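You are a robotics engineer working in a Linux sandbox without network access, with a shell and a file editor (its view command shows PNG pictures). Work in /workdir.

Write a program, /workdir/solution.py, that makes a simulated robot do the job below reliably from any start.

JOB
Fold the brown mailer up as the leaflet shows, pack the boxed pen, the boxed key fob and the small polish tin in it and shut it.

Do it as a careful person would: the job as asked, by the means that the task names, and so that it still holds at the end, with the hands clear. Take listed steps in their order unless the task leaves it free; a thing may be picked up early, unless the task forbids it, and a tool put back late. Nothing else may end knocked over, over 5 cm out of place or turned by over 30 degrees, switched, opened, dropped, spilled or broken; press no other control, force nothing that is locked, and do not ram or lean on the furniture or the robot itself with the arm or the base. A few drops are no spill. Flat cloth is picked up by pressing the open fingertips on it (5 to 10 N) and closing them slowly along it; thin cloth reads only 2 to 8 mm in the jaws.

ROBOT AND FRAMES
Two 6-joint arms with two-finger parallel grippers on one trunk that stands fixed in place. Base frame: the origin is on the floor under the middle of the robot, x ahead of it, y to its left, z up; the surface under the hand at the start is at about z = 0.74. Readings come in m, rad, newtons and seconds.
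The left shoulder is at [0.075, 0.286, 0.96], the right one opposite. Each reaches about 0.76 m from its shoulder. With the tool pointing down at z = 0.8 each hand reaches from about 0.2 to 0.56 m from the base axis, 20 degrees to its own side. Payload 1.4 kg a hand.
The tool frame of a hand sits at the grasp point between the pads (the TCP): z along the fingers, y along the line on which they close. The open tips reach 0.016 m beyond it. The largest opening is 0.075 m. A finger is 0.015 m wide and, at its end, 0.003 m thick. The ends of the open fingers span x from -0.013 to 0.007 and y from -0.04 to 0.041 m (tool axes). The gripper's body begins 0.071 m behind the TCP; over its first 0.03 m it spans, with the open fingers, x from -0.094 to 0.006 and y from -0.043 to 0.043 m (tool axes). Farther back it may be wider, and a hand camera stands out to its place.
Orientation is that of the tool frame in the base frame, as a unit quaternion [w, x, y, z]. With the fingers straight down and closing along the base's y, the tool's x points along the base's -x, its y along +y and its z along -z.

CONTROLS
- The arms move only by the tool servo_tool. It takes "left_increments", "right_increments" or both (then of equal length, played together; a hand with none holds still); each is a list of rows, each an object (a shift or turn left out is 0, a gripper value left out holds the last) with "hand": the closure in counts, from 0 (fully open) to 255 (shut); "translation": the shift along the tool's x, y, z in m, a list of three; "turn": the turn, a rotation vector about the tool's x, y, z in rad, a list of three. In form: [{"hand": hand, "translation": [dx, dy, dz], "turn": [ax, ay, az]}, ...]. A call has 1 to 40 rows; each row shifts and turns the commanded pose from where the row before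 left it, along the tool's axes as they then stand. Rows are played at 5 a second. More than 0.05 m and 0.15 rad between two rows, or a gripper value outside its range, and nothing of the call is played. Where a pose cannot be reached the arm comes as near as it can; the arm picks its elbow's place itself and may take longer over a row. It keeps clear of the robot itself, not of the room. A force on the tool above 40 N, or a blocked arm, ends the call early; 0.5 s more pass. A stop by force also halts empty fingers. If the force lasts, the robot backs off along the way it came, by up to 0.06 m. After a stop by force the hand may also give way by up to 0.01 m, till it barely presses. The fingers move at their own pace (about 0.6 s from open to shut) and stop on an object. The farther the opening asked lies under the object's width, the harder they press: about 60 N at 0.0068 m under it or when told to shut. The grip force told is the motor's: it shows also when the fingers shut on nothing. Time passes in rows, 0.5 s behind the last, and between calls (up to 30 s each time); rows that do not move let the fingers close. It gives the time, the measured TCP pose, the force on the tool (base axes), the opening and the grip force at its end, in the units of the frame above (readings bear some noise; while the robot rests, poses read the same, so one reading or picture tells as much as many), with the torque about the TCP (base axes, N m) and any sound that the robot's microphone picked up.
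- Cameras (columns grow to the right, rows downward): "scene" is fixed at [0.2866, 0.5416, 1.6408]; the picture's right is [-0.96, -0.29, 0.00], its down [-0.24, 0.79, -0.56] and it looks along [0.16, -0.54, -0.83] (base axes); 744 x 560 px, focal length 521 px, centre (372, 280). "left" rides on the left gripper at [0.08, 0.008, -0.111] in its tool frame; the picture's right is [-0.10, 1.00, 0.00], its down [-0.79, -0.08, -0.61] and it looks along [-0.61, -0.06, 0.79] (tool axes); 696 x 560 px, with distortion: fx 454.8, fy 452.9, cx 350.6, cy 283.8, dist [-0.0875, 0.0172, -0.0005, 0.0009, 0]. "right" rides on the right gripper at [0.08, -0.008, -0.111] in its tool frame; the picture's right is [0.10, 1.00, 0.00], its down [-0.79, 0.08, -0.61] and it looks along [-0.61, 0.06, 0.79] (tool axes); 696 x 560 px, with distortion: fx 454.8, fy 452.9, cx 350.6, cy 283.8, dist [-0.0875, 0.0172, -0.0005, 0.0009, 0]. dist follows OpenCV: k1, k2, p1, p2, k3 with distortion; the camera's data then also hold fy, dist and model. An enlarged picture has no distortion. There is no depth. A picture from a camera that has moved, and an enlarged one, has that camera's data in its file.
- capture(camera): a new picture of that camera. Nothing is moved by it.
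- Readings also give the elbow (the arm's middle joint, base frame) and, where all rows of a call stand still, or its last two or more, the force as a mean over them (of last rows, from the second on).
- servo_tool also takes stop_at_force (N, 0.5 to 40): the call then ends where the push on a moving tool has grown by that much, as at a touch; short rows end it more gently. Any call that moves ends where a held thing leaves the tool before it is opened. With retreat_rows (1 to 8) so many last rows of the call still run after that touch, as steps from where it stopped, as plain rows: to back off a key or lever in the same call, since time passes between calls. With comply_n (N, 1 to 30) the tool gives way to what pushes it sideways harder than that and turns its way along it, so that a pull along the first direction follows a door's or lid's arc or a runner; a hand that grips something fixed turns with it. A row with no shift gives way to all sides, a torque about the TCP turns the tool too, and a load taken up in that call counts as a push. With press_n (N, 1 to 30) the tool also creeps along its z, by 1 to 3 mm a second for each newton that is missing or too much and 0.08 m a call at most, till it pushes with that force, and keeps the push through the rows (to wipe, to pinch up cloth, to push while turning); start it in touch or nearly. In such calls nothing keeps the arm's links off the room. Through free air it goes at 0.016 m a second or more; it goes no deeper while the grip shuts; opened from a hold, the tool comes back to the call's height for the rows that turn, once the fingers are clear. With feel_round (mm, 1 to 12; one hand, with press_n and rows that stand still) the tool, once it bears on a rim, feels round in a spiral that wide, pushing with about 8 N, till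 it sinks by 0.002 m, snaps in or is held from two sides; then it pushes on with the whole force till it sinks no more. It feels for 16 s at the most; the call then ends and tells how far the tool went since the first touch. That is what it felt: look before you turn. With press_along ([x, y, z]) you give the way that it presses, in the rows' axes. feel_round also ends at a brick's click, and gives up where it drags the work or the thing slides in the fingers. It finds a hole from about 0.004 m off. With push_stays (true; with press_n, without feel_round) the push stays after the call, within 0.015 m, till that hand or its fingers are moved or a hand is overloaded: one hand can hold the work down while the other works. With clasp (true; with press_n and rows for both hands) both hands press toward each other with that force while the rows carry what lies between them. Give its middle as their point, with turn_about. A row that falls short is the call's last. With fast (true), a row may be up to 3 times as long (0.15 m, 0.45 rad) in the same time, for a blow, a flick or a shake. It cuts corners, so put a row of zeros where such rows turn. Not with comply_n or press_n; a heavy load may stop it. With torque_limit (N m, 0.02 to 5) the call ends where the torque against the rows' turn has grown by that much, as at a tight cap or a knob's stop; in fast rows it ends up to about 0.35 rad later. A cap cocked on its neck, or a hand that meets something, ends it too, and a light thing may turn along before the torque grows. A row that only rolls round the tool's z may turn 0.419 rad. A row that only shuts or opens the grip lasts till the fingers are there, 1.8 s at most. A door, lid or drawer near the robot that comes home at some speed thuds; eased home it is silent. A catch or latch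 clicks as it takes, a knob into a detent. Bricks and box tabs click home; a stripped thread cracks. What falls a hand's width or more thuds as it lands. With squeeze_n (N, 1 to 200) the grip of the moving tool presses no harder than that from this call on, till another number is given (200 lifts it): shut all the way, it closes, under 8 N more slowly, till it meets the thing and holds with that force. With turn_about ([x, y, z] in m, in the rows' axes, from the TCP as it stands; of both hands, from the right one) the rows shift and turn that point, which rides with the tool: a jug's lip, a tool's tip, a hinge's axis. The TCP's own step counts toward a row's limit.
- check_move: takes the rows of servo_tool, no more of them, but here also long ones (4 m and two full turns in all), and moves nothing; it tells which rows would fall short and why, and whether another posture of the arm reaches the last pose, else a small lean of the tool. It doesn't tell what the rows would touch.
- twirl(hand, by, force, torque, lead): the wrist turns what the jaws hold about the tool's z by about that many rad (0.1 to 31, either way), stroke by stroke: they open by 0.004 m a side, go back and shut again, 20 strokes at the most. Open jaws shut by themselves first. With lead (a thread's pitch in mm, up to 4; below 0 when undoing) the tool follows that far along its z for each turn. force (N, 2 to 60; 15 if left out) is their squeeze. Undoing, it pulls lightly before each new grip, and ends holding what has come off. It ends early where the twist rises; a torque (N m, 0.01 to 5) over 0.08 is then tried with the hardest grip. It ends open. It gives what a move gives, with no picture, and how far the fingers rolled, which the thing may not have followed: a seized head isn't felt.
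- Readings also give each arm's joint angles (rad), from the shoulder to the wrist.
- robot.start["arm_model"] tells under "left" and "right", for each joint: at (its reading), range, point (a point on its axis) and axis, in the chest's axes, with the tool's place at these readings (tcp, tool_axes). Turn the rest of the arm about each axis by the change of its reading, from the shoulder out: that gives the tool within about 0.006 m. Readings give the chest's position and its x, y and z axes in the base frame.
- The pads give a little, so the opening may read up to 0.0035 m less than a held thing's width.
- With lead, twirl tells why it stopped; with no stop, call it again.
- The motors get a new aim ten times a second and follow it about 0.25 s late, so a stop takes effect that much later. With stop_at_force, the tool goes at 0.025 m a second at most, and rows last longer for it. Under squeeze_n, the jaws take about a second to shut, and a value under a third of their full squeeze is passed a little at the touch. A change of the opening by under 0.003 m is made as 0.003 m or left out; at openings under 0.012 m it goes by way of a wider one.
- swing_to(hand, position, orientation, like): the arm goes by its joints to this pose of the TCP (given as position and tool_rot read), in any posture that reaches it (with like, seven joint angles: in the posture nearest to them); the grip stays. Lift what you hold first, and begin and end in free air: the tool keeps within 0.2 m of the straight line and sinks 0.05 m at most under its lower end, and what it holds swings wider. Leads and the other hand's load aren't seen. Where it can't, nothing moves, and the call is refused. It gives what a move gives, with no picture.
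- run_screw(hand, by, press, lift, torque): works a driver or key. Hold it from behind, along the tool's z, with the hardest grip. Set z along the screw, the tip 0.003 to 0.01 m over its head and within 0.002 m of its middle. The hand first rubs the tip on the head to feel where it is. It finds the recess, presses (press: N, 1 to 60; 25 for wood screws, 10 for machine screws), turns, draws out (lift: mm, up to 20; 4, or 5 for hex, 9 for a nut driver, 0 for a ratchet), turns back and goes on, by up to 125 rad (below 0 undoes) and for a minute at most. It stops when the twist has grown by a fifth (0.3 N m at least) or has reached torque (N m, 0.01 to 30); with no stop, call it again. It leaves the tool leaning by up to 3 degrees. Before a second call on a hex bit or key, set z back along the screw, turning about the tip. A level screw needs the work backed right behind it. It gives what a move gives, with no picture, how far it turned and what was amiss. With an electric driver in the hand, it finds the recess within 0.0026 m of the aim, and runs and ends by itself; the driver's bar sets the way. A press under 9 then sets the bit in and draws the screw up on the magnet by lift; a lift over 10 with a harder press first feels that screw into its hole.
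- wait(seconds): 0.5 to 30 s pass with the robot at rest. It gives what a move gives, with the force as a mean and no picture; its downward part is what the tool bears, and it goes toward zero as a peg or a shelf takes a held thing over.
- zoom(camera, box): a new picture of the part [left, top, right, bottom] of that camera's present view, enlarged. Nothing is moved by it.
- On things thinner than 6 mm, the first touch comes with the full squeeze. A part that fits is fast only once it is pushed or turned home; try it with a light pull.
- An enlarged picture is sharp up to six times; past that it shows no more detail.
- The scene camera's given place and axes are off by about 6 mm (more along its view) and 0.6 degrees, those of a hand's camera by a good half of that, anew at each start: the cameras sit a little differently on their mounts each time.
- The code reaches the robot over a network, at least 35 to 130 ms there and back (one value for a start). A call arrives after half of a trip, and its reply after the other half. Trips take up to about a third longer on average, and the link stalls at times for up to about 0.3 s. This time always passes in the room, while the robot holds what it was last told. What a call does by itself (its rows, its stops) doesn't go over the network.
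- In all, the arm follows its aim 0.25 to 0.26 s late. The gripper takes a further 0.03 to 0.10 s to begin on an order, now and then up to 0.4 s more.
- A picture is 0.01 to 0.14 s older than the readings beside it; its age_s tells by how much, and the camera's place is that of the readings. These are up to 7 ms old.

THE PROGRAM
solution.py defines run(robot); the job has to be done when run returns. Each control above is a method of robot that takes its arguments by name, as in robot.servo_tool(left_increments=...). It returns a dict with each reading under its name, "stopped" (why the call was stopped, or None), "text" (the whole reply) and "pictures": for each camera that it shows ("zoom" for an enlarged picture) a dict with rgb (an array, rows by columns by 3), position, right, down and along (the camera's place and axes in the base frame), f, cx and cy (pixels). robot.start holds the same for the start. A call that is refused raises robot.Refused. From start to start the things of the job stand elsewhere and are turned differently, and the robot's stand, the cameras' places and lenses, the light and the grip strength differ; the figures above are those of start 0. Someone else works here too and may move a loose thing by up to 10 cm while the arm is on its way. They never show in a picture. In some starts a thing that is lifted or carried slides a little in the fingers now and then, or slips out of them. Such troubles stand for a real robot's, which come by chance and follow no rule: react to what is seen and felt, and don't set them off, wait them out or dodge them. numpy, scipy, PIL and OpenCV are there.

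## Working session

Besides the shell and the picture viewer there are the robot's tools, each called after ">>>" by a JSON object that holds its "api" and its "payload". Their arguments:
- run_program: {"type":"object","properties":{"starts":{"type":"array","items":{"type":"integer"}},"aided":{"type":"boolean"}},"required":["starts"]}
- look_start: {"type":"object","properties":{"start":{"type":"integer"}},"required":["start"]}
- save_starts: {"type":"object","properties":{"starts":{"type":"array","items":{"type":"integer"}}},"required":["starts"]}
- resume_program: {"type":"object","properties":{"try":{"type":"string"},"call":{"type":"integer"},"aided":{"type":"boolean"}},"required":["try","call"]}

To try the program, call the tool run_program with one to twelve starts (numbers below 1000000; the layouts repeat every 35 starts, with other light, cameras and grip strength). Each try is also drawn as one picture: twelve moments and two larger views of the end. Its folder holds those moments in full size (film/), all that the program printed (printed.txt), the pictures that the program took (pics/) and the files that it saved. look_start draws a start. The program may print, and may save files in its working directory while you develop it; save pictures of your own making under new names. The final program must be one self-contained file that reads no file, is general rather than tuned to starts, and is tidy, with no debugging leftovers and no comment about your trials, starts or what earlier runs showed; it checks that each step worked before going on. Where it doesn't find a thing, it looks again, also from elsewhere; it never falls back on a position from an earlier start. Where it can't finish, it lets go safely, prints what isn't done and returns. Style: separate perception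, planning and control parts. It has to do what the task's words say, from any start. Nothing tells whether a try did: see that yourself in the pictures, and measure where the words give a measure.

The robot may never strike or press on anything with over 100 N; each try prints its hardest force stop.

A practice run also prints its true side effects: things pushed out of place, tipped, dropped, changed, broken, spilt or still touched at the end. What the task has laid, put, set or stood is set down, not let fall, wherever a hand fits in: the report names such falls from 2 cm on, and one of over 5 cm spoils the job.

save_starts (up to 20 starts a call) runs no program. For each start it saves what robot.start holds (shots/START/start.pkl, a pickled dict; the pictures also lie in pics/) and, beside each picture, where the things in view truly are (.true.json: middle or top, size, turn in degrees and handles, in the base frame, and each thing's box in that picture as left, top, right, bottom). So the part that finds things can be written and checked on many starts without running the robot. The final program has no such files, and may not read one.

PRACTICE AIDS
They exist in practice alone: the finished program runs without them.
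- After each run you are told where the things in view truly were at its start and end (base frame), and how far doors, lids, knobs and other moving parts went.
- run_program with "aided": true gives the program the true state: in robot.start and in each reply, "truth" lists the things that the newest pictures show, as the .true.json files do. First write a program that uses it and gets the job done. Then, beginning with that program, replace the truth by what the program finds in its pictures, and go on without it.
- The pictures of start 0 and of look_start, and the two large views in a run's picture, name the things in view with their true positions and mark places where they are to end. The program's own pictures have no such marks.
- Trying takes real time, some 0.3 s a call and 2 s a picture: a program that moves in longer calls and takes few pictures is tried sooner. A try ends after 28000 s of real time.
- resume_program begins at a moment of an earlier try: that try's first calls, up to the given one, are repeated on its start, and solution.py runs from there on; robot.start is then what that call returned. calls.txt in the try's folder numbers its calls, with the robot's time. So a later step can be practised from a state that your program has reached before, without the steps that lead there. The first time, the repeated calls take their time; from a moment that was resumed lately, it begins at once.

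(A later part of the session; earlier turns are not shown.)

```bash
cd /workdir; cat > tab.py <<'EOF'
import json,pickle,numpy as np
for s in range(23):
    T={}
    for c in ('scene','left','right'):
        for t in json.load(open(f'shots/{s}/pics/000_{c}.true.json'))['things']: T[t['name']]=t
    st=pickle.load(open(f'shots/{s}/start.pkl','rb'))
    m=T['brown mailer']
    g=lambda n:(T[n]['centre'],T[n]['yaw'],T[n]['size']) if n in T else None
    print(s,m['centre'],m['yaw'],m['size'],'cam',np.round(st['pictures']['scene']['position'],2),round(st['pictures']['scene']['f']),st['chest position'], st['arm_model']['left']['point'][0])
    print('     ',g('boxed pen'),g('boxed key fob'),g('small polish tin'))
EOF
python3 tab.py
```

```text
0 [0.336, 0.153, 0.741] -107.0 [0.206, 0.123, 0.003] cam [0.29 0.54 1.64] 521 [0.0001, 0.0, 0.9599] [0.06, 0.3, -0.0409]
      ([0.417, -0.327, 0.766], 64.0, [0.034, 0.14, 0.016]) ([0.432, -0.252, 0.766], 64.0, [0.036, 0.07, 0.016]) ([0.545, -0.316, 0.766], 64.0, [0.048, 0.048, 0.016])
1 [0.486, 0.284, 0.741] -87.0 [0.206, 0.123, 0.003] cam [ 0.18 -0.58  1.6 ] 527 [-0.0001, -0.0002, 0.96] [0.06, 0.3, -0.0409]
      ([0.562, -0.065, 0.766], -61.0, [0.034, 0.14, 0.016]) ([0.615, -0.121, 0.766], -61.0, [0.036, 0.07, 0.016]) ([0.497, -0.177, 0.766], -61.0, [0.048, 0.048, 0.016])
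2 [0.329, 0.157, 0.741] -71.0 [0.206, 0.123, 0.003] cam [0.05 0.66 1.43] 702 [-0.0001, -0.0001, 0.96] [0.06, 0.3, -0.0409]
      ([0.465, -0.301, 0.766], 163.0, [0.034, 0.14, 0.016]) ([0.389, -0.298, 0.766], 163.0, [0.036, 0.07, 0.016]) ([0.435, -0.176, 0.766], 163.0, [0.048, 0.048, 0.016])
3 [0.407, 0.233, 0.741] -59.0 [0.206, 0.123, 0.003] cam [ 0.2  -0.47  1.71] 718 [0.0002, 0.0, 0.9601] [0.06, 0.3, -0.0409]
      ([0.539, -0.113, 0.766], -136.0, [0.034, 0.14, 0.016]) ([0.5, -0.179, 0.766], -136.0, [0.036, 0.07, 0.016]) ([0.414, -0.081, 0.766], -136.0, [0.048, 0.048, 0.016])
4 [0.362, 0.264, 0.741] -78.0 [0.206, 0.123, 0.003] cam [0.16 0.85 1.42] 584 [-0.0, -0.0001, 0.9598] [0.06, 0.3, -0.0409]
      ([0.572, -0.118, 0.766], -172.0, [0.034, 0.14, 0.016]) ([0.502, -0.149, 0.766], -172.0, [0.036, 0.07, 0.016]) ([0.489, -0.02, 0.766], -172.0, [0.048, 0.048, 0.016])
5 [0.372, 0.098, 0.741] -78.0 [0.206, 0.123, 0.003] cam [0.45 0.6  1.56] 552 [-0.0002, -0.0001, 0.9599] [0.06, 0.3, -0.0409]
      ([0.541, -0.26, 0.766], -114.0, [0.034, 0.14, 0.016]) ([0.529, -0.336, 0.766], -114.0, [0.036, 0.07, 0.016]) ([0.413, -0.277, 0.766], -114.0, [0.048, 0.048, 0.016])
6 [0.377, 0.265, 0.741] -123.0 [0.206, 0.123, 0.003] cam [-0.16  0.59  1.97] 769 [0.0001, -0.0001, 0.9601] [0.06, 0.3, -0.0409]
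      ([0.42, -0.153, 0.766], 40.0, [0.034, 0.14, 0.016]) ([0.464, -0.091, 0.766], 40.0, [0.036, 0.07, 0.016]) ([0.541, -0.196, 0.766], 40.0, [0.048, 0.048, 0.016])
7 [0.442, 0.236, 0.741] -114.0 [0.206, 0.123, 0.003] cam [-0.28 -0.58  1.8 ] 769 [0.0002, 0.0001, 0.9599] [0.06, 0.3, -0.0409]
      ([0.541, -0.037, 0.766], -87.0, [0.034, 0.14, 0.016]) ([0.564, -0.11, 0.766], -87.0, [0.036, 0.07, 0.016]) ([0.434, -0.109, 0.766], -87.0, [0.048, 0.048, 0.016])
8 [0.414, 0.236, 0.741] -110.0 [0.206, 0.123, 0.003] cam [0.44 0.8  1.57] 586 [-0.0, 0.0001, 0.9599] [0.06, 0.3, -0.0409]
      ([0.498, -0.191, 0.766], 157.0, [0.034, 0.14, 0.016]) ([0.422, -0.18, 0.766], 157.0, [0.036, 0.07, 0.016]) ([0.48, -0.064, 0.766], 157.0, [0.048, 0.048, 0.016])
9 [0.389, 0.125, 0.741] -63.0 [0.206, 0.123, 0.003] cam [ 0.21 -0.61  1.67] 769 [-0.0002, 0.0, 0.96] [0.06, 0.3, -0.0409]
      ([0.5, -0.327, 0.766], 58.0, [0.034, 0.14, 0.016]) ([0.523, -0.254, 0.766], 58.0, [0.036, 0.07, 0.016]) ([0.629, -0.329, 0.766], 58.0, [0.048, 0.048, 0.016])
10 [0.469, 0.271, 0.741] -104.0 [0.206, 0.123, 0.003] cam [0.53 0.81 1.58] 572 [0.0001, -0.0, 0.96] [0.06, 0.3, -0.0409]
      ([0.56, -0.049, 0.766], -76.0, [0.034, 0.14, 0.016]) ([0.597, -0.116, 0.766], -76.0, [0.036, 0.07, 0.016]) ([0.47, -0.141, 0.766], -76.0, [0.048, 0.048, 0.016])
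11 [0.365, 0.245, 0.741] -98.0 [0.206, 0.123, 0.003] cam [0.06 0.71 1.52] 612 [-0.0, 0.0, 0.9602] [0.06, 0.3, -0.0409]
      ([0.378, -0.173, 0.766], 64.0, [0.034, 0.14, 0.016]) ([0.393, -0.098, 0.766], 64.0, [0.036, 0.07, 0.016]) ([0.506, -0.161, 0.766], 64.0, [0.048, 0.048, 0.016])
12 [0.372, 0.255, 0.741] -121.0 [0.206, 0.123, 0.003] cam [0.04 0.48 1.7 ] 665 [-0.0002, 0.0, 0.96] [0.06, 0.3, -0.0409]
      ([0.501, -0.062, 0.766], -43.0, [0.034, 0.14, 0.016]) ([0.569, -0.098, 0.766], -43.0, [0.036, 0.07, 0.016]) ([0.475, -0.188, 0.766], -43.0, [0.048, 0.048, 0.016])
13 [0.408, 0.252, 0.741] -80.0 [0.206, 0.123, 0.003] cam [0.28 0.73 1.55] 550 [0.0, 0.0001, 0.9599] [0.06, 0.3, -0.0409]
      ([0.533, -0.143, 0.766], -112.0, [0.034, 0.14, 0.016]) ([0.523, -0.219, 0.766], -112.0, [0.036, 0.07, 0.016]) None
14 [0.384, 0.244, 0.741] -74.0 [0.206, 0.123, 0.003] cam [0.13 0.49 1.7 ] 546 [0.0, -0.0, 0.9601] [0.06, 0.3, -0.0409]
      ([0.477, -0.213, 0.766], -175.0, [0.034, 0.14, 0.016]) ([0.405, -0.239, 0.766], -175.0, [0.036, 0.07, 0.016]) ([0.401, -0.109, 0.766], -175.0, [0.048, 0.048, 0.016])
15 [0.412, 0.171, 0.741] -110.0 [0.206, 0.123, 0.003] cam [-0.03  0.63  1.41] 702 [-0.0001, 0.0001, 0.9601] [0.06, 0.3, -0.0409]
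      ([0.597, -0.351, 0.766], 124.0, [0.034, 0.14, 0.016]) ([0.539, -0.301, 0.766], 124.0, [0.036, 0.07, 0.016]) ([0.65, -0.234, 0.766], 124.0, [0.048, 0.048, 0.016])
16 [0.392, 0.241, 0.741] -67.0 [0.206, 0.123, 0.003] cam [0.17 0.87 1.44] 611 [0.0001, 0.0, 0.96] [0.06, 0.3, -0.0409]
      ([0.524, -0.155, 0.766], 94.0, [0.034, 0.14, 0.016]) ([0.499, -0.083, 0.766], 94.0, [0.036, 0.07, 0.016]) ([0.629, -0.081, 0.766], 94.0, [0.048, 0.048, 0.016])
17 [0.341, 0.09, 0.741] -69.0 [0.206, 0.123, 0.003] cam [0.24 0.65 1.55] 769 [0.0001, 0.0001, 0.9601] [0.06, 0.3, -0.0409]
      ([0.413, -0.265, 0.766], -139.0, [0.034, 0.14, 0.016]) ([0.37, -0.329, 0.766], -139.0, [0.036, 0.07, 0.016]) ([0.29, -0.226, 0.766], -139.0, [0.048, 0.048, 0.016])
18 [0.427, 0.177, 0.741] -111.0 [0.206, 0.123, 0.003] cam [0.15 0.69 1.45] 655 [0.0, 0.0002, 0.96] [0.06, 0.3, -0.0409]
      ([0.515, -0.185, 0.766], 98.0, [0.034, 0.14, 0.016]) ([0.485, -0.114, 0.766], 98.0, [0.036, 0.07, 0.016]) ([0.615, -0.104, 0.766], 98.0, [0.048, 0.048, 0.016])
19 [0.419, 0.197, 0.741] -115.0 [0.206, 0.123, 0.003] cam [-0.   -0.62  1.98] 688 [-0.0, 0.0001, 0.9599] [0.06, 0.3, -0.0409]
      ([0.641, -0.198, 0.766], -169.0, [0.034, 0.14, 0.016]) ([0.573, -0.233, 0.766], -169.0, [0.036, 0.07, 0.016]) ([0.554, -0.104, 0.766], -169.0, [0.048, 0.048, 0.016])
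20 [0.331, 0.138, 0.741] -125.0 [0.206, 0.123, 0.003] cam [-0.03 -0.97  1.57] 769 [-0.0002, 0.0001, 0.9598] [0.06, 0.3, -0.0409]
      ([0.418, -0.182, 0.766], -84.0, [0.034, 0.14, 0.016]) ([0.445, -0.253, 0.766], -84.0, [0.036, 0.07, 0.016]) ([0.315, -0.26, 0.766], -84.0, [0.048, 0.048, 0.016])
21 [0.446, 0.244, 0.741] -90.0 [0.206, 0.123, 0.003] cam [0.24 0.77 1.46] 551 [0.0, -0.0001, 0.9602] [0.06, 0.3, -0.0409]
      ([0.445, -0.208, 0.766], 28.0, [0.034, 0.14, 0.016]) ([0.5, -0.156, 0.766], 28.0, [0.036, 0.07, 0.016]) ([0.556, -0.273, 0.766], 28.0, [0.048, 0.048, 0.016])
22 [0.362, 0.382, 0.741] -109.0 [0.206, 0.123, 0.003] cam [-0.08 -0.33  1.64] 769 [0.0, -0.0, 0.9602] [0.06, 0.3, -0.0409]
      ([0.498, -0.161, 0.766], 130.0, [0.034, 0.14, 0.016]) ([0.435, -0.117, 0.766], 130.0, [0.036, 0.07, 0.016]) ([0.54, -0.04, 0.766], 130.0, [0.048, 0.048, 0.016])
```

```bash
cd /workdir; cat > tab2.py <<'EOF'
import json,pickle,numpy as np
from collections import defaultdict
A=defaultdict(list)
for s in range(23):
    T={}
    for c in ('scene','left','right'):
        for t in json.load(open(f'shots/{s}/pics/000_{c}.true.json'))['things']: T[t['name']]=t
    m=T['brown mailer']; a=np.radians(m['yaw']+90); R=np.array([[np.cos(a),np.sin(a),0],[-np.sin(a),np.cos(a),0],[0,0,1]])
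    for n,t in T.items():
        if 'pivot' in t:
            h=t.get('handles',[[np.nan]*3])[0]
            A[n].append(np.r_[R@(np.array(t['centre'])-m['centre']),R@(np.array(t['pivot'])-m['centre']),R@(np.array(h)-m['centre']),R@t['axis'],t['shut_open']])
        elif n=='brown mailer inside':
            A[n].append(np.r_[R@(np.array(t['top'])-m['centre']),t['size']])
np.set_printoptions(precision=4,suppress=True,linewidth=200)
for n in sorted(A):
    a=np.array(A[n]); print(n,len(a)); print('   ',a.mean(0)); print('    sd',a.std(0)[:6])
EOF
python3 tab2.py; python3 -c "import numba" ; python3 -c "import mujoco"; python3 -c "import matplotlib"; python3 -c "import cv2,scipy,numpy;print(cv2.__version__,scipy.__version__,numpy.__version__)"; which gcc g++ cc
```

```text
brown mailer back wall 23
    [ 0.0973 -0.0001  0.      0.0614 -0.0001  0.         nan     nan     nan -0.0006 -1.0009  0.     90.      0.    ]
    sd [0.0003 0.0006 0.     0.0004 0.0004 0.    ]
brown mailer front wall 23
    [-0.0966  0.      0.     -0.0614  0.      0.         nan     nan     nan  0.0006  1.0009  0.     90.      0.    ]
    sd [0.0004 0.0006 0.     0.0004 0.0004 0.    ]
brown mailer inside 23
    [0.004 0.    0.002 0.162 0.096]
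    sd [0.0004 0.0003 0.     0.     0.    ]
brown mailer left back ear 13
    [ 0.0956  0.1276  0.      0.0978  0.0998  0.      0.0917  0.1494  0.      1.0007 -0.0015  0.     90.      0.    ]
    sd [0.0008 0.0005 0.     0.0006 0.0007 0.    ]
brown mailer left front ear 20
    [-0.0957  0.1277  0.     -0.0978  0.0999  0.     -0.0918  0.1495  0.      1.0012  0.0001  0.     90.      0.    ]
    sd [0.0009 0.0006 0.     0.0007 0.0005 0.    ]
brown mailer left inner wall 3
    [-0.0006  0.2159  0.     -0.0005  0.1809  0.     -0.0005  0.2432  0.      1.0011  0.0025  0.     90.      0.    ]
    sd [0.0011 0.0005 0.     0.0011 0.0005 0.    ]
brown mailer left outer wall 22
    [-0.0001  0.139   0.      0.      0.1033  0.         nan     nan     nan  1.0006 -0.0005  0.     90.      0.    ]
    sd [0.0007 0.0004 0.     0.0006 0.0003 0.    ]
brown mailer left wall top 13
    [-0.0004  0.178   0.     -0.0003  0.1743  0.         nan     nan     nan  1.0006  0.0012  0.     90.      0.    ]
    sd [0.0011 0.0002 0.     0.0009 0.0004 0.    ]
brown mailer lid 9
    [ 0.1925 -0.0004  0.      0.1327 -0.0001  0.         nan     nan     nan -0.0024 -1.0012  0.     90.      0.    ]
    sd [0.0005 0.0009 0.     0.0004 0.0006 0.    ]
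brown mailer right back ear 22
    [ 0.0957 -0.1277  0.      0.0977 -0.0998  0.      0.0917 -0.1494  0.     -1.0008  0.0009  0.     90.      0.    ]
    sd [0.0007 0.0007 0.     0.0007 0.0006 0.    ]
brown mailer right front ear 23
    [-0.0957 -0.1275  0.     -0.0978 -0.0998  0.     -0.0918 -0.1495  0.     -1.0009  0.0006  0.     90.      0.    ]
    sd [0.0008 0.0007 0.     0.0008 0.0007 0.    ]
brown mailer right inner wall 22
    [-0.     -0.2161  0.      0.0001 -0.1811  0.      0.     -0.2433  0.     -1.0009  0.0003  0.     90.      0.    ]
    sd [0.001  0.0004 0.     0.001  0.0003 0.    ]
brown mailer right lid wing 9
    [ 0.1927 -0.1189  0.      0.1907 -0.0924  0.      0.2047 -0.1464  0.     -1.0014  0.0018  0.     90.      0.    ]
    sd [0.0006 0.0009 0.     0.0007 0.0008 0.    ]
brown mailer right outer wall 23
    [ 0.     -0.1389  0.      0.0001 -0.1034  0.         nan     nan     nan -1.0009  0.0006  0.     90.      0.    ]
    sd [0.0008 0.0004 0.     0.0007 0.0003 0.    ]
brown mailer right wall top 23
    [-0.0001 -0.1778  0.      0.     -0.1742  0.         nan     nan     nan -1.0009  0.0006  0.     90.      0.    ]
    sd [0.0009 0.0003 0.     0.0009 0.0003 0.    ]
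4.12.0 1.16.1 2.3.5Traceback (most recent call last):
  File "<string>", line 1, in <module>
    import numba
ModuleNotFoundError: No module named 'numba'
Traceback (most recent call last):
  File "<string>", line 1, in <module>
    import matplotlib
ModuleNotFoundError: No module named 'matplotlib'
which: no gcc in (/usr/local/sbin:/usr/local/bin:/usr/sbin:/usr/bin:/sbin:/bin)
which: no g++ in (/usr/local/sbin:/usr/local/bin:/usr/sbin:/usr/bin:/sbin:/bin)
which: no cc in (/usr/local/sbin:/usr/local/bin:/usr/sbin:/usr/bin:/sbin:/bin)
```

```bash
cd /workdir; python3 -c "import mujoco; print(mujoco.__version__)"; python3 -c "
import importlib.metadata as m
print(sorted((d.metadata['Name'],d.version) for d in m.distributions()))"
python3 -c "
import pickle
s=pickle.load(open('shots/0/start.pkl','rb'))
print(s.keys()); print({k:(v if k!='rgb' else v.shape) for k,v in s['pictures']['left'].items()})
for i in range(23):
    s=pickle.load(open(f'shots/{i}/start.pkl','rb'))
    print(i,s['left_position'],s['right_position'],s['left_tool_rot'], [ (s['pictures'][c]['f'],s['pictures'][c]['rgb'].shape) for c in ('scene','left','right')])
"
```

```text
3.10.0
[('PyOpenGL', '3.1.10'), ('absl-py', '2.2.2'), ('etils', '1.12.0'), ('fsspec', '2024.12.0'), ('glfw', '2.10.0'), ('importlib_resources', '6.4.4'), ('mujoco', '3.10.0'), ('numpy', '2.3.5'), ('opencv-python-headless', '4.12.0.88'), ('pillow', '12.3.0'), ('scipy', '1.16.1'), ('typing_extensions', '4.15.0'), ('zipp', '3.21.0')]
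dict_keys(['stopped', 'text', 'clock', 'left_position', 'left_tool_rot', 'left_force', 'left_ft_torque', 'left_width', 'left_grip_force', 'left_joint angles', 'left_elbow', 'right_position', 'right_tool_rot', 'right_force', 'right_ft_torque', 'right_width', 'right_grip_force', 'right_joint angles', 'right_elbow', 'chest position', 'chest axes', 'pictures', 'arm_model'])
{'position': array([0.1826, 0.0728, 1.0986]), 'right': array([ 0.1149,  0.9932, -0.0153]), 'down': array([ 0.7858, -0.0815,  0.6131]), 'along': array([ 0.6077, -0.0825, -0.7898]), 'f': 454.8, 'cx': 350.6, 'cy': 283.8, 'fy': 452.9, 'dist': array([-0.0875,  0.0172, -0.0005,  0.0009,  0.    ]), 'model': 'radial', 'age_s': 0.047, 'rgb': (560, 696, 3)}
0 [0.2636, 0.0634, 0.9877] [0.2316, -0.4974, 1.0099] [0.0, 0.009, 1.0, -0.007] [(520.7, (560, 744, 3)), (454.8, (560, 696, 3)), (454.8, (560, 696, 3))]
1 [0.3131, 0.2441, 0.9496] [0.2844, -0.4317, 0.9823] [0.003, 0.004, 1.0, 0.005] [(526.6, (560, 744, 3)), (454.8, (560, 696, 3)), (454.8, (560, 696, 3))]
2 [0.3173, 0.0938, 0.9518] [0.2395, -0.4897, 0.9885] [-0.004, 0.007, 1.0, -0.008] [(702.2, (560, 744, 3)), (454.8, (560, 696, 3)), (454.8, (560, 696, 3))]
3 [0.355, 0.2553, 0.9506] [0.2813, -0.4385, 0.9794] [0.0, 0.002, 1.0, 0.005] [(717.5, (560, 744, 3)), (454.8, (560, 696, 3)), (454.8, (560, 696, 3))]
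4 [0.2867, 0.17, 0.9969] [0.362, -0.4683, 0.9517] [-0.001, 0.007, 1.0, -0.004] [(584.2, (560, 744, 3)), (454.8, (560, 696, 3)), (454.8, (560, 696, 3))]
5 [0.2637, 0.0565, 0.9526] [0.2249, -0.5051, 0.9734] [-0.003, 0.008, 1.0, -0.008] [(552.5, (560, 744, 3)), (454.8, (560, 696, 3)), (454.8, (560, 696, 3))]
6 [0.2892, 0.1685, 1.0145] [0.3526, -0.4849, 0.9524] [-0.001, 0.002, 1.0, -0.005] [(769.3, (560, 744, 3)), (454.8, (560, 696, 3)), (454.8, (560, 696, 3))]
7 [0.3259, 0.2245, 0.9967] [0.3546, -0.4783, 0.9514] [0.0, 0.004, 1.0, 0.0] [(769.3, (560, 744, 3)), (454.8, (560, 696, 3)), (454.8, (560, 696, 3))]
8 [0.3028, 0.1444, 0.9937] [0.2744, -0.4399, 0.9815] [0.004, 0.006, 1.0, 0.005] [(586.4, (560, 744, 3)), (454.8, (560, 696, 3)), (454.8, (560, 696, 3))]
9 [0.2647, 0.0755, 1.002] [0.2302, -0.4974, 1.0222] [0.005, 0.005, 1.0, 0.003] [(769.3, (560, 744, 3)), (454.8, (560, 696, 3)), (454.8, (560, 696, 3))]
10 [0.3504, 0.1824, 0.9505] [0.3163, -0.1047, 0.9509] [0.003, 0.006, 1.0, 0.003] [(571.8, (560, 744, 3)), (454.8, (560, 696, 3)), (454.8, (560, 696, 3))]
11 [0.373, 0.2074, 0.9508] [0.3102, -0.1184, 0.978] [0.001, 0.003, 1.0, -0.003] [(612.3, (560, 744, 3)), (454.8, (560, 696, 3)), (454.8, (560, 696, 3))]
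12 [0.3413, 0.1969, 0.9509] [0.3546, -0.479, 0.9508] [-0.003, 0.004, 1.0, -0.004] [(664.6, (560, 744, 3)), (454.8, (560, 696, 3)), (454.8, (560, 696, 3))]
13 [0.3601, 0.168, 0.9505] [0.3438, -0.4998, 0.9527] [0.005, 0.004, 1.0, 0.004] [(550.1, (560, 744, 3)), (454.8, (560, 696, 3)), (454.8, (560, 696, 3))]
14 [0.3682, 0.2192, 0.9507] [0.2744, -0.4472, 1.0109] [0.002, 0.005, 1.0, 0.005] [(546.0, (560, 744, 3)), (454.8, (560, 696, 3)), (454.8, (560, 696, 3))]
15 [0.3246, 0.085, 0.9519] [0.2419, -0.4853, 0.99] [0.003, 0.004, 1.0, 0.0] [(701.9, (560, 744, 3)), (454.8, (560, 696, 3)), (454.8, (560, 696, 3))]
16 [0.286, 0.1718, 1.0226] [0.3539, -0.4851, 0.952] [-0.003, 0.004, 1.0, -0.005] [(611.2, (560, 744, 3)), (454.8, (560, 696, 3)), (454.8, (560, 696, 3))]
17 [0.2705, 0.0311, 0.9522] [0.3154, -0.2371, 0.9497] [0.003, 0.01, 1.0, 0.0] [(769.3, (560, 744, 3)), (454.8, (560, 696, 3)), (454.8, (560, 696, 3))]
18 [0.285, 0.1712, 1.011] [0.2677, -0.4538, 0.9717] [-0.008, 0.005, 1.0, 0.01] [(655.1, (560, 744, 3)), (454.8, (560, 696, 3)), (454.8, (560, 696, 3))]
19 [0.2949, 0.1547, 1.0052] [0.264, -0.459, 0.9782] [-0.004, 0.004, 1.0, -0.007] [(688.0, (560, 744, 3)), (454.8, (560, 696, 3)), (454.8, (560, 696, 3))]
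20 [0.2644, 0.0665, 0.9961] [0.2972, -0.1521, 0.9976] [0.003, 0.008, 1.0, -0.005] [(769.3, (560, 744, 3)), (454.8, (560, 696, 3)), (454.8, (560, 696, 3))]
21 [0.3057, 0.1346, 0.9845] [0.332, -0.5151, 0.9517] [-0.002, 0.003, 1.0, -0.008] [(551.4, (560, 744, 3)), (454.8, (560, 696, 3)), (454.8, (560, 696, 3))]
22 [0.3025, 0.2562, 1.0226] [0.3008, -0.3924, 0.9479] [0.003, 0.005, 1.0, 0.0] [(769.3, (560, 744, 3)), (454.8, (560, 696, 3)), (454.8, (560, 696, 3))]
```

```bash
mkdir -p /workdir/dev; cd /workdir; cat > solution.py <<'EOF'
import numpy as np, time, os, sys
from scipy.spatial.transform import Rotation as Ro
def show(tag,r,h='left'):
    print(tag,r['clock'],r[h+'_position'],r[h+'_tool_rot'],r[h+'_force'],r[h+'_joint angles'],r['stopped'],list(r.get('pictures',{})))
def run(robot):
    print(os.getcwd(), [a for a in dir(robot) if not a.startswith('_')])
    show('s',robot.start)
    t=time.time()
    r=robot.servo_tool(left_increments=[{"translation":[0,0,0]}]); show('0',r); print(r['text']); print(r.keys())
    for i in range(3):
        r=robot.servo_tool(left_increments=[{"translation":[0,0,0]}]); show('0',r)
    for i in range(2):
        r=robot.servo_tool(left_increments=[{"translation":[-0.02,0,0]}]*2); show('x',r)
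    for i in range(6):
        r=robot.servo_tool(left_increments=[{"translation":[0.002,0,0]}]); show('x2',r)
    for i in range(2):
        r=robot.servo_tool(left_increments=[{"translation":[0,0,0.02]}]*2); show('z',r)
    for i in range(6):
        r=robot.servo_tool(left_increments=[{"translation":[0,0,-0.002]}]); show('z2',r)
    for i in range(2):
        r=robot.servo_tool(left_increments=[{"translation":[0,0.02,0]}]*2); show('y',r)
    for i in range(6):
        r=robot.servo_tool(left_increments=[{"translation":[0,-0.002,0]}]); show('y2',r)
    r=robot.wait(seconds=1); show('w',r); print(r.keys())
    r=robot.check_move(left_increments=[{"translation":[-0.5,0,0]}]); print(r)
    print(time.time()-t)
EOF
```

```text
(no output)
```

>>> {"api": "run_program", "payload": {"starts": [0]}}

```text
start 0: the program ran to its end; ended at 25 s after 30 calls; force stops 0; side effects: none; picture: runs/004_start0/film.png
truly, at the start (base frame, m): brown mailer middle [0.336, 0.153, 0.741], turned -107.0 degrees; boxed pen middle [0.417, -0.327, 0.766], turned 64.0 degrees; brown mailer inside top [0.34, 0.152, 0.743], turned -107.0 degrees; boxed key fob middle [0.432, -0.252, 0.766], turned 64.0 degrees; small polish tin middle [0.545, -0.316, 0.766], turned 64.0 degrees; brown mailer right front ear middle [0.208, 0.058, 0.741], turned to -0.0 degrees (shut 90.0, open 0.0); brown mailer right outer wall middle [0.296, 0.02, 0.741], turned to 0.0 degrees (shut 90.0, open 0.0); brown mailer right wall top middle [0.285, -0.017, 0.741], turned to 0.0 degrees (shut 90.0, open 0.0); brown mailer front wall middle [0.244, 0.181, 0.741], turned to 0.0 degrees (shut 90.0, open 0.0); brown mailer right inner wall middle [0.274, -0.054, 0.741], turned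 to 0.0 degrees (shut 90.0, open 0.0); brown mailer right back ear middle [0.391, 0.003, 0.741], turned to 0.0 degrees (shut 90.0, open 0.0); brown mailer back wall middle [0.429, 0.125, 0.741], turned to -0.0 degrees (shut 90.0, open 0.0); brown mailer left front ear middle [0.281, 0.303, 0.741], turned to -0.0 degrees (shut 90.0, open 0.0); brown mailer right lid wing middle [0.487, -0.016, 0.741], turned to 0.0 degrees (shut 90.0, open 0.0); brown mailer left outer wall middle [0.376, 0.286, 0.741], turned to 0.0 degrees (shut 90.0, open 0.0); brown mailer lid middle [0.521, 0.098, 0.741], turned to -0.0 degrees (shut 90.0, open 0.0)
truly, at the end (base frame, m): brown mailer middle [0.336, 0.153, 0.741], turned -107.0 degrees; boxed pen middle [0.417, -0.327, 0.766], turned 64.0 degrees; brown mailer inside top [0.34, 0.152, 0.743], turned -107.0 degrees; boxed key fob middle [0.432, -0.252, 0.766], turned 64.0 degrees; small polish tin middle [0.545, -0.316, 0.766], turned 64.0 degrees; brown mailer front wall middle [0.244, 0.181, 0.741], turned to 0.0 degrees (shut 90.0, open 0.0); brown mailer back wall middle [0.429, 0.125, 0.741], turned to -0.0 degrees (shut 90.0, open 0.0); brown mailer right outer wall middle [0.296, 0.02, 0.741], turned to 0.0 degrees (shut 90.0, open 0.0); brown mailer right front ear middle [0.208, 0.058, 0.741], turned to -0.0 degrees (shut 90.0, open 0.0); brown mailer right back ear middle [0.391, 0.003, 0.741], turned to 0.0 degrees (shut 90.0, open 0.0); brown mailer left outer wall middle [0.376, 0.286, 0.741], turned to 0.0 degrees (shut 90.0, open 0.0); brown mailer right wall top middle [0.285, -0.017, 0.741], turned to 0.0 degrees (shut 90.0, open 0.0); brown mailer left front ear middle [0.281, 0.303, 0.741], turned to -0.0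 degrees (shut 90.0, open 0.0); brown mailer left back ear middle [0.465, 0.248, 0.741], turned to 0.0 degrees (shut 90.0, open 0.0); brown mailer left wall top middle [0.388, 0.323, 0.741], turned to 0.0 degrees (shut 90.0, open 0.0); brown mailer lid middle [0.521, 0.098, 0.741], turned to -0.0 degrees (shut 90.0, open 0.0)
truly, parts that move: brown mailer right front ear turns from 90 (shut) to 0 (open) degrees: -0 at the start, -0 to -0 on the way, -0 at the end; brown mailer right outer wall turns from 90 (shut) to 0 (open) degrees: 0 at the start, 0 to 0 on the way, 0 at the end; brown mailer right wall top turns from 90 (shut) to 0 (open) degrees: 0 at the start, 0 to 0 on the way, 0 at the end; brown mailer front wall turns from 90 (shut) to 0 (open) degrees: 0 at the start, 0 to 0 on the way, 0 at the end; brown mailer right inner wall turns from 90 (shut) to 0 (open) degrees: 0 at the start, 0 to 0 on the way, 0 at the end; brown mailer right back ear turns from 90 (shut) to 0 (open) degrees: 0 at the start, 0 to 0 on the way, 0 at the end; brown mailer back wall turns from 90 (shut) to 0 (open) degrees: -0 at the start, -0 to -0 on the way, -0 at the end; brown mailer left front ear turns from 90 (shut) to 0 (open) degrees: -0 at the start, -0 to -0 on the way, -0 at the end
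0.3326, 0.0647, 0.9081] [-0.005, 0.008, 1.0, -0.003] [0.4, 0.5, -0.7] [0.637, 0.506, 0.0, 1.477, 1.164, 1.56, 0.621] None []
z2 15.1 [0.3324, 0.0646, 0.908] [-0.006, 0.008, 1.0, -0.003] [-0.1, 0.0, -0.4] [0.637, 0.506, 0.0, 1.477, 1.166, 1.56, 0.621] None []
z2 15.9 [0.3322, 0.0647, 0.9082] [-0.006, 0.008, 1.0, -0.002] [0.3, 1.5, -2.3] [0.637, 0.506, 0.0, 1.477, 1.168, 1.56, 0.621] None []
z2 16.7 [0.3316, 0.0651, 0.9092] [-0.008, 0.008, 1.0, -0.001] [-1.2, 0.8, -2.8] [0.637, 0.506, 0.0, 1.473, 1.175, 1.56, 0.621] None []
y 17.7 [0.3317, 0.0997, 0.9144] [-0.012, -0.001, 1.0, 0.002] [4.4, -3.0, 0.9] [0.56, 0.433, 0.0, 1.56, 1.169, 1.56, 0.562] None []
y 18.7 [0.3325, 0.1408, 0.9142] [-0.013, -0.002, 1.0, 0.001] [3.4, -2.4, 0.1] [0.461, 0.361, 0.0, 1.663, 1.14, 1.56, 0.464] None []
y2 19.4 [0.3333, 0.1405, 0.9137] [-0.01, 0.004, 1.0, 0.0] [4.0, -2.4, 0.5] [0.463, 0.361, 0.0, 1.665, 1.134, 1.56, 0.454] None []
y2 20.2 [0.3327, 0.1398, 0.9137] [-0.011, 0.005, 1.0, 0.0] [3.0, -1.5, -0.7] [0.466, 0.361, 0.0, 1.665, 1.134, 1.56, 0.454] None []
y2 21.0 [0.3325, 0.1394, 0.9137] [-0.011, 0.006, 1.0, 0.0] [1.5, 0.0, -0.2] [0.466, 0.361, 0.0, 1.665, 1.134, 1.56, 0.456] None []
y2 21.8 [0.3321, 0.1387, 0.9137] [-0.011, 0.006, 1.0, 0.0] [0.9, 0.2, -0.9] [0.468, 0.361, 0.0, 1.665, 1.134, 1.56, 0.456] None []
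y2 22.6 [0.3309, 0.1369, 0.9138] [-0.011, 0.01, 1.0, 0.0] [1.4, 0.0, -0.7] [0.475, 0.361, 0.0, 1.665, 1.134, 1.56, 0.456] None []
y2 23.3 [0.3303, 0.1352, 0.9138] [-0.011, 0.011, 1.0, 0.0] [0.0, 1.3, -0.4] [0.48, 0.361, 0.0, 1.663, 1.134, 1.56, 0.459] None []
w 24.9 [0.3304, 0.135, 0.9139] [-0.01, 0.01, 1.0, 0.0] [0.9, 0.9, -1.6] [0.482, 0.361, 0.0, 1.663, 1.134, 1.56, 0.459] None []
dict_keys(['stopped', 'text', 'clock', 'left_position', 'left_tool_rot', 'left_force', 'left_mean force', 'left_ft_torque', 'left_width', 'left_grip_force', 'left_joint angles', 'left_elbow', 'right_position', 'right_tool_rot', 'right_force', 'right_mean force', 'right_ft_torque', 'right_width', 'right_grip_force', 'right_joint angles', 'right_elbow', 'chest position', 'chest axes', 'pictures'])
{'stopped': None, 'text': 'left hand would fall short: row 1 (row 1: joint 4 at its end (1 is at the shoulder); short by 0.358 m and 0.0 rad; no clear posture reaches the last pose from here)', 'left hand would fall short': 'row 1 (row 1: joint 4 at its end (1 is at the shoulder); short by 0.358 m and 0.0 rad; no clear posture reaches the last pose from here)', 'pictures': {}}
12.027180910110474
```

```bash
cd /workdir; head -48 runs/004_start0/printed.txt | cut -c1-260; ls runs/004_start0/pics | head
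```

```text
/workdir/runs/004_start0 ['Refused', 'start']
s 0.0 [0.2636, 0.0634, 0.9877] [0.0, 0.009, 1.0, -0.007] [0.2, -0.1, -0.3] [0.759, 0.264, 0.0, 1.496, 1.372, 1.56, 0.742] None ['scene', 'right', 'left']
0 0.8 [0.2635, 0.0634, 0.9877] [0.0, 0.009, 1.0, -0.008] [-0.1, 0.3, 0.0] [0.759, 0.264, 0.0, 1.496, 1.372, 1.56, 0.742] None []
clock: 0.8
left_position: [0.2635, 0.0634, 0.9877]
left_tool_rot: [0.0, 0.009, 1.0, -0.008]
left_force: [-0.1, 0.3, 0.0]
left_mean force: [-0.3, 0.12, 0.13]
left_ft_torque: [-0.02, 0.03, 0.0]
left_width: 0.0751
left_grip_force: 0.0
left_joint angles: [0.759, 0.264, 0.0, 1.496, 1.372, 1.56, 0.742]
left_elbow: [0.124, 0.2391, 1.2149]
right_position: [0.2318, -0.4974, 1.0099]
right_tool_rot: [0.0, 0.005, 1.0, -0.007]
right_force: [0.8, -0.1, -0.4]
right_mean force: [0.16, 0.11, -0.44]
right_ft_torque: [-0.01, -0.01, 0.03]
right_width: 0.0751
right_grip_force: 0.1
right_joint angles: [-0.735, 0.075, 0.0, 1.628, 1.428, 1.581, -0.724]
right_elbow: [0.09, -0.3269, 1.2231]
left joints allow a turn about the tool's z of: [2.967, -1.222]
chest position: [0.0001, 0.0, 0.9599]
chest axes: [[1.0, 0.0, 0.0], [0.0, 1.0, 0.0], [0.0, 0.0, 1.0]]
dict_keys(['stopped', 'text', 'clock', 'left_position', 'left_tool_rot', 'left_force', 'left_mean force', 'left_ft_torque', 'left_width', 'left_grip_force', 'left_joint angles', 'left_elbow', 'right_position', 'right_tool_rot', 'right_force', 'right_mean force
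0 1.6 [0.2635, 0.0634, 0.9877] [0.0, 0.009, 1.0, -0.008] [-0.7, 0.5, 0.8] [0.759, 0.264, 0.0, 1.496, 1.372, 1.56, 0.742] None []
0 2.4 [0.2635, 0.0634, 0.9877] [0.0, 0.009, 1.0, -0.008] [-0.2, 0.2, -0.1] [0.759, 0.264, 0.0, 1.496, 1.372, 1.56, 0.742] None []
0 3.1 [0.2635, 0.0634, 0.9877] [0.0, 0.009, 1.0, -0.008] [0.0, 0.1, -0.1] [0.759, 0.264, 0.0, 1.496, 1.372, 1.56, 0.742] None []
x 4.1 [0.3043, 0.0611, 0.987] [0.009, 0.002, 1.0, -0.014] [-3.8, 2.8, -2.5] [0.688, 0.374, 0.0, 1.349, 1.389, 1.56, 0.684] None []
x 5.1 [0.3445, 0.0597, 0.9881] [0.011, 0.002, 1.0, -0.014] [-5.2, 2.8, -2.9] [0.628, 0.513, 0.0, 1.14, 1.452, 1.56, 0.623] None []
x2 5.9 [0.3426, 0.0613, 0.9888] [0.007, 0.005, 1.0, -0.011] [-1.9, 1.6, -0.8] [0.628, 0.515, 0.0, 1.138, 1.466, 1.56, 0.618] None []
x2 6.6 [0.3421, 0.0608, 0.989] [0.007, 0.006, 1.0, -0.011] [-1.2, 1.4, 0.4] [0.63, 0.513, 0.0, 1.138, 1.466, 1.56, 0.618] None []
x2 7.5 [0.3418, 0.0604, 0.9891] [0.007, 0.006, 1.0, -0.011] [2.6, -0.8, 0.9] [0.632, 0.513, 0.0, 1.138, 1.466, 1.56, 0.618] None []
x2 8.3 [0.3397, 0.0609, 0.9874] [0.004, 0.007, 1.0, -0.009] [3.2, -1.9, 1.8] [0.634, 0.513, 0.0, 1.147, 1.464, 1.56, 0.62] None []
x2 9.1 [0.3378, 0.062, 0.9847] [-0.001, 0.007, 1.0, -0.006] [3.4, -1.9, 1.3] [0.634, 0.513, 0.0, 1.159, 1.464, 1.56, 0.62] None []
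x2 9.8 [0.3359, 0.0635, 0.9824] [-0.005, 0.007, 1.0, -0.003] [5.1, -3.2, 1.9] [0.634, 0.513, 0.0, 1.169, 1.464, 1.56, 0.62] None []
z 10.8 [0.3301, 0.0668, 0.9433] [-0.017, 0.007, 1.0, 0.006] [5.4, -3.3, 0.7] [0.635, 0.506, 0.0, 1.34, 1.33, 1.56, 0.62] None []
z 11.8 [0.3301, 0.0666, 0.9084] [-0.011, 0.007, 1.0, 0.002] [2.1, -1.7, 1.1] [0.635, 0.506, 0.0, 1.478, 1.178, 1.56, 0.621] None []
z2 12.6 [0.333, 0.0645, 0.9078] [-0.004, 0.008, 1.0, -0.003] [2.4, -2.2, 0.5] [0.635, 0.506, 0.0, 1.478, 1.162, 1.56, 0.621] None []
z2 13.6 [0.3328, 0.0646, 0.908] [-0.005, 0.008, 1.0, -0.003] [2.0, -0.2, -0.5] [0.635, 0.506, 0.0, 1.477, 1.164, 1.56, 0.621] None []
z2 14.4 [0.3326, 0.0647, 0.9081] [-0.005, 0.008, 1.0, -0.003] [0.4, 0.5, -0.7] [0.637, 0.506, 0.0, 1.477, 1.164, 1.56, 0.621] None []
z2 15.1 [0.3324, 0.0646, 0.908] [-0.006, 0.008, 1.0, -0.003] [-0.1, 0.0, -0.4] [0.637, 0.506, 0.0, 1.477, 1.166, 1.56, 0.621] None []
z2 15.9 [0.3322, 0.0647, 0.9082] [-0.006, 0.008, 1.0, -0.002] [0.3, 1.5, -2.3] [0.637, 0.506, 0.0, 1.477, 1.168, 1.56, 0.621] None []
z2 16.7 [0.3316, 0.0651, 0.9092] [-0.008, 0.008, 1.0, -0.001] [-1.2, 0.8, -2.8] [0.637, 0.506, 0.0, 1.473, 1.175, 1.56, 0.621] None []
y 17.7 [0.3317, 0.0997, 0.9144] [-0.012, -0.001, 1.0, 0.002] [4.4, -3.0, 0.9] [0.56, 0.433, 0.0, 1.56, 1.169, 1.56, 0.562] None []
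y 18.7 [0.3325, 0.1408, 0.9142] [-0.013, -0.002, 1.0, 0.001] [3.4, -2.4, 0.1] [0.461, 0.361, 0.0, 1.663, 1.14, 1.56, 0.464] None []
y2 19.4 [0.3333, 0.1405, 0.9137] [-0.01, 0.004, 1.0, 0.0] [4.0, -2.4, 0.5] [0.463, 0.361, 0.0, 1.665, 1.134, 1.56, 0.454] None []
000_left.json
000_left.png
000_right.json
000_right.png
000_scene.json
000_scene.png
```

```bash
cd /workdir; cat > dev/zero.py <<'EOF'
import pickle,numpy as np
from scipy.spatial.transform import Rotation as Ro
np.set_printoptions(precision=4,suppress=True,linewidth=200)
for h in ('left','right'):
    PP=[];AA=[];TT=[];RR=[]
    for s in range(23):
        m=pickle.load(open(f'shots/{s}/start.pkl','rb'))['arm_model'][h]
        P=np.array(m['point']);A=np.array(m['axis']);t=np.array(m['tcp']);R=np.array(m['tool_axes']).T
        q=np.array(m['at']); q0=np.array([0,0,0,np.pi/2,0,np.pi/2,0])
        for i in range(7):
            if i==2: continue
            r=Ro.from_rotvec(A[i]/np.linalg.norm(A[i])*(q0[i]-q[i])).as_matrix()
            P[i+1:]=(P[i+1:]-P[i])@r.T+P[i];A[i+1:]=A[i+1:]@r.T;t=r@(t-P[i])+P[i];R=r@R
        PP.append(P);AA.append(A);TT.append(t);RR.append(R)
    print(h);print(np.mean(PP,0),np.std(PP,0).max());print(np.mean(AA,0));print(np.mean(TT,0),np.std(TT,0));print(np.mean(RR,0))
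EOF
python3 dev/zero.py
```

```text
left
[[ 0.06    0.3    -0.0409]
 [ 0.08    0.3    -0.    ]
 [ 0.08    0.3    -0.    ]
 [ 0.08    0.3     0.264 ]
 [ 0.325   0.3     0.324 ]
 [ 0.399   0.3     0.3635]
 [ 0.4343  0.3     0.324 ]] 4.615223186686054e-05
[[ 0.  0. -1.]
 [ 0.  1.  0.]
 [ 0.  0.  0.]
 [ 0.  1. -0.]
 [ 0.  1. -0.]
 [-0. -0.  1.]
 [-1.  0. -0.]]
[0.5653 0.3    0.28  ] [0.0001 0.     0.0001]
[[ 0.  0.  1.]
 [-0.  1. -0.]
 [-1. -0.  0.]]
right
[[ 0.06   -0.3    -0.0409]
 [ 0.08   -0.3    -0.    ]
 [ 0.08   -0.3    -0.    ]
 [ 0.08   -0.3     0.264 ]
 [ 0.325  -0.3     0.324 ]
 [ 0.399  -0.3     0.3635]
 [ 0.4343 -0.3     0.324 ]] 6.057706709088015e-05
[[ 0.  0.  1.]
 [-0.  1.  0.]
 [ 0.  0.  0.]
 [-0.  1.  0.]
 [-0.  1. -0.]
 [-0.  0. -1.]
 [ 1.  0. -0.]]
[ 0.5653 -0.3     0.28  ] [0.0001 0.     0.0001]
[[-0. -0.  1.]
 [ 0.  1.  0.]
 [-1.  0. -0.]]
```

```bash
cd /workdir; cat > dev/kin.py <<'EOF'
import numpy as np
from scipy.spatial.transform import Rotation as Ro, Slerp

def rot(v): return Ro.from_rotvec(np.asarray(v,float)).as_matrix()
def rotvec(R): return Ro.from_matrix(R).as_rotvec()
def unit(v): v=np.asarray(v,float); return v/np.linalg.norm(v)
def pose(R=np.eye(3),p=(0,0,0)):
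    T=np.eye(4);T[:3,:3]=R;T[:3,3]=p;return T
def inv(T): return pose(T[:3,:3].T,-T[:3,:3].T@T[:3,3])
def app(T,p): return np.asarray(p,float)@T[:3,:3].T+T[:3,3]
def rz(a): return rot([0,0,a])
def axrot(a,q):
    x,y,z=a;K=np.array([[0,-z,y],[z,0,-x],[-y,x,0]]);return np.eye(3)+np.sin(q)*K+(1-np.cos(q))*K@K
def frame(z,x=None,y=None):
    z=unit(z)
    if x is not None: x=np.asarray(x,float);x=unit(x-z*(x@z));y=np.cross(z,x)
    else: y=np.asarray(y,float);y=unit(y-z*(y@z));x=np.cross(y,z)
    return np.c_[x,y,z]
Q0=np.array([0,0,np.pi/2,0,np.pi/2,0])
LO=np.array([-2.583,-1.536,0.035,-1.536,0.035,-2.059]);HI=np.array([3.019,2.059,3.054,1.536,3.107,2.059])
class Chain:
    def __init__(s,h):
        g=1 if h=='left' else -1
        s.g=g
        s.P=np.array([[.06,.3*g,.9191],[.08,.3*g,.96],[.08,.3*g,1.224],[.325,.3*g,1.284],[.399,.3*g,1.284],[.4343,.3*g,1.284]])
        s.A=np.array([[0,0,-g],[0,1,0],[0,1,0],[0,1,0],[0,0,g],[-g,0,0]],float)
        s.T0=pose(np.array([[0,0,1],[0,1,0],[-1,0,0]],float),[.5653,.3*g,1.24])
    def links(s,q):
        T=np.eye(4);out=[];pts=[];axs=[]
        for i in range(6):
            pts.append(app(T,s.P[i]));axs.append(T[:3,:3]@s.A[i])
            R=axrot(s.A[i],q[i]-Q0[i]);T=T@pose(R,s.P[i]-R@s.P[i]);out.append(T)
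        return out,np.array(pts),np.array(axs)
    def fk(s,q): return s.links(q)[0][-1]@s.T0
    def jac(s,q):
        L,p,a=s.links(q);T=L[-1]@s.T0
        return T,np.r_[np.cross(a,T[:3,3]-p).T,a.T]
    def ik(s,T):
        """closed form, elbow up; returns q, margin (rad; negative when out of range)"""
        g=s.g;R=T[:3,:3];z=R[:,2]
        w=T[:3,3]-.044*R[:,0]-.1663*z
        d=w-s.P[0];az=np.arctan2(d[1],d[0]);r=np.hypot(d[0],d[1])-.02;hh=w[2]-.96
        Rl=rz(-az)@R@s.T0[:3,:3].T
        zl=Rl[:,0]
        yaw=np.arcsin(np.clip(zl[1],-1,1));pitch=np.arctan2(-zl[2],zl[0])
        if pitch<-1.5: pitch+=2*np.pi
        Rr=(axrot((0,1,0),pitch)@rz(yaw)).T@Rl
        roll=np.arctan2(Rr[2,1],Rr[1,1])
        r4=r-.074*np.cos(pitch);h4=hh+.074*np.sin(pitch)
        l1=.264;l2=np.hypot(.245,.06);D=np.hypot(r4,h4)
        c=(D*D-l1*l1-l2*l2)/(2*l1*l2);over=max(D-l1-l2,0)
        e=np.arccos(np.clip(c,-1,1))
        q2=np.arctan2(r4,h4)-np.arctan2(l2*np.sin(e),l1+l2*np.cos(e))
        q3=e+np.arctan2(.06,.245)
        q4=pitch-q2-(q3-np.pi/2)
        q=np.array([-g*az,q2,q3,q4,np.pi/2+g*yaw,-g*roll])
        m=min((q-LO).min(),(HI-q).min(),e-0.25)-over*10
        return q,m
if __name__=='__main__':
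    rng=np.random.default_rng(0)
    for h in('left','right'):
        c=Chain(h)
        for i in range(5):
            q=np.array([.5,.5,1.5,.5,1.5,0])+rng.uniform(-.7,.7,6)
            print(np.abs(c.ik(c.fk(q))[0]-q).max())
    print(Chain('left').fk([0.759, 0.264, 1.496, 1.372, 1.56, 0.742]))
EOF
python3 dev/kin.py
cat > dev/ctl.py <<'EOF'
import numpy as np
from kin import *
H=('left','right')
def read_pose(r,h):
    w,x,y,z=r[h+'_tool_rot']; return pose(Ro.from_quat([x,y,z,w]).as_matrix(),r[h+'_position'])
def joints(r,h): return np.delete(np.array(r[h+'_joint angles']),2)
def blend(A,B,t): return pose(A[:3,:3]@rot(t*rotvec(A[:3,:3].T@B[:3,:3])),A[:3,3]+(B[:3,3]-A[:3,3])*t)
DOWN=np.array([[-1,0,0],[0,1,0],[0,0,-1.]])
class Bot:
    def __init__(s,robot,cmd=None):
        s.robot=robot;s.r=robot.start;s.ch={h:Chain(h) for h in H}
        s.cmd={h:read_pose(s.r,h) for h in H} if cmd is None else cmd
        s.truth={}; s.note(s.r); s.n=0
    def note(s,r):
        for t in r.get('truth',[]) or []: s.truth[t['name'].replace('brown mailer ','')]=t
    def meas(s,h): return read_pose(s.r,h)
    def play(s,paths,hand=None,**kw):
        """paths: {hand:[poses]} one pose a row"""
        n=max(len(p) for p in paths.values())
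        for a in range(0,n,40):
            args={}
            for h,p in paths.items():
                rows=[]
                for k in range(a,min(a+40,n)):
                    T=p[min(k,len(p)-1)];D=inv(s.cmd[h])@T;s.cmd[h]=T
                    row={'translation':D[:3,3].tolist(),'turn':rotvec(D[:3,:3]).tolist()}
                    if hand and h in hand: row['hand']=int(hand[h])
                    rows.append(row)
                args[h+'_increments']=rows
            s.r=s.robot.servo_tool(**args,**kw);s.n+=1
            if s.r['stopped']: print('STOPPED',s.r['stopped']);break
        return s.r
    def line(s,A,Bs,step=0.03,turn=0.12):
        out=[]
        for B in Bs:
            n=max(1,int(np.ceil(max(np.linalg.norm(B[:3,3]-A[:3,3])/step,np.linalg.norm(rotvec(A[:3,:3].T@B[:3,:3]))/turn))))
            out+=[blend(A,B,(k+1)/n) for k in range(n)];A=B
        return out
    def go(s,step=0.03,turn=0.12,hand=None,kw={},**t):
        return s.play({h:s.line(s.cmd[h],v if isinstance(v,list) else [v],step,turn) for h,v in t.items()},hand,**kw)
    def jline(s,h,B,dq=0.09):
        c=s.ch[h];qa=c.ik(s.cmd[h])[0];qb,m=c.ik(B)
        if m<0: print('UNREACH',h,m,qb)
        n=int(np.abs(qb-qa).max()/dq)+1
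        return s.line(s.cmd[h],[c.fk(qa+(qb-qa)*(k+1)/n) for k in range(n)],0.048,0.145)
    def jgo(s,hand=None,**t): return s.play({h:s.jline(h,B) for h,B in t.items()},hand)
    def cap(s,c):
        r=s.robot.capture(camera=c);s.note(r);s.n+=1;return r['pictures'][c]
    def zoom(s,c,box):
        r=s.robot.zoom(camera=c,box=[int(b) for b in box]);s.note(r);s.n+=1;return r['pictures']['zoom']
def project(pic,P):
    d=np.asarray(P,float)-pic['position'];z=d@pic['along']
    return np.stack([pic['cx']+pic['f']*(d@pic['right'])/z,pic['cy']+pic.get('fy',pic['f'])*(d@pic['down'])/z],-1)
def box_at(pic,P,half):
    c=project(pic,P);r=pic['f']*half/((np.asarray(P)-pic['position'])@pic['along'])
    b=np.array([c[0]-r*1.33,c[1]-r,c[0]+r*1.33,c[1]+r]);return np.clip(b,0,[744,560,744,560])
EOF
cat > solution.py <<'EOF'
import sys,pickle; sys.path.insert(0,'/workdir/dev')
from ctl import *
def run(robot):
    b=Bot(robot); sc=robot.start['pictures']['scene']
    b.jgo(left=pose(rz(1.0)@DOWN,[0.25,0.62,1.0]),right=pose(DOWN,[0.3,-0.4,1.0]))
    m=b.truth['brown mailer']; M=pose(rz(np.radians(m['yaw']+90)),m['centre'])
    b.cap('scene')
    for p in ([0.1,0,0],):
        b.zoom('scene',box_at(sc,app(M,p),0.27))
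    for p in ([0,.17,0],[0,-.17,0],[-.08,.09,0],[-.08,-.09,0],[.17,.09,0],[.17,-.09,0],[.26,0,0]):
        b.zoom('scene',box_at(sc,app(M,p),0.095))
    log=[]
    P=np.array([0.38,0.15,0.93])
    for a,g in ((0,0),(0.8,0),(-0.8,0),(-1.6,0),(-1.6,255),(0,255),(0.8,255)):
        T=pose(rz(a)@DOWN,P); b.jgo(left=T,hand={'left':g}); b.go(left=T)
        z=b.zoom('scene',box_at(sc,P+[0,0,0.06],0.13)); log.append((z,b.r))
    for a in (0,0.8,1.57,-0.8,-1.57):
        T=pose(rot([0,-1.2,0])@DOWN@rz(a),P+[.15,0,0]); b.jgo(left=T); b.go(left=T)
        z=b.zoom('scene',box_at(sc,app(T,[0,0,-.06]),0.13)); log.append((z,b.r))
    b.cap('left')
    pickle.dump(log,open('log.pkl','wb'))
EOF
```

```text
5.88418203051333e-15
1.1102230246251565e-15
1.7763568394002505e-15
1.5543122344752192e-15
1.7763568394002505e-15
1.7763568394002505e-15
1.3322676295501878e-15
1.1102230246251565e-15
9.992007221626409e-16
3.3306690738754696e-16
[[-9.99854569e-01  1.70475590e-02 -4.70653907e-04  2.63703107e-01]
 [ 1.70525774e-02  9.99750404e-01 -1.44339906e-02  6.33230081e-02]
 [ 2.24472127e-04 -1.44399173e-02 -9.99895714e-01  9.87434495e-01]
 [ 0.00000000e+00  0.00000000e+00  0.00000000e+00  1.00000000e+00]]
```

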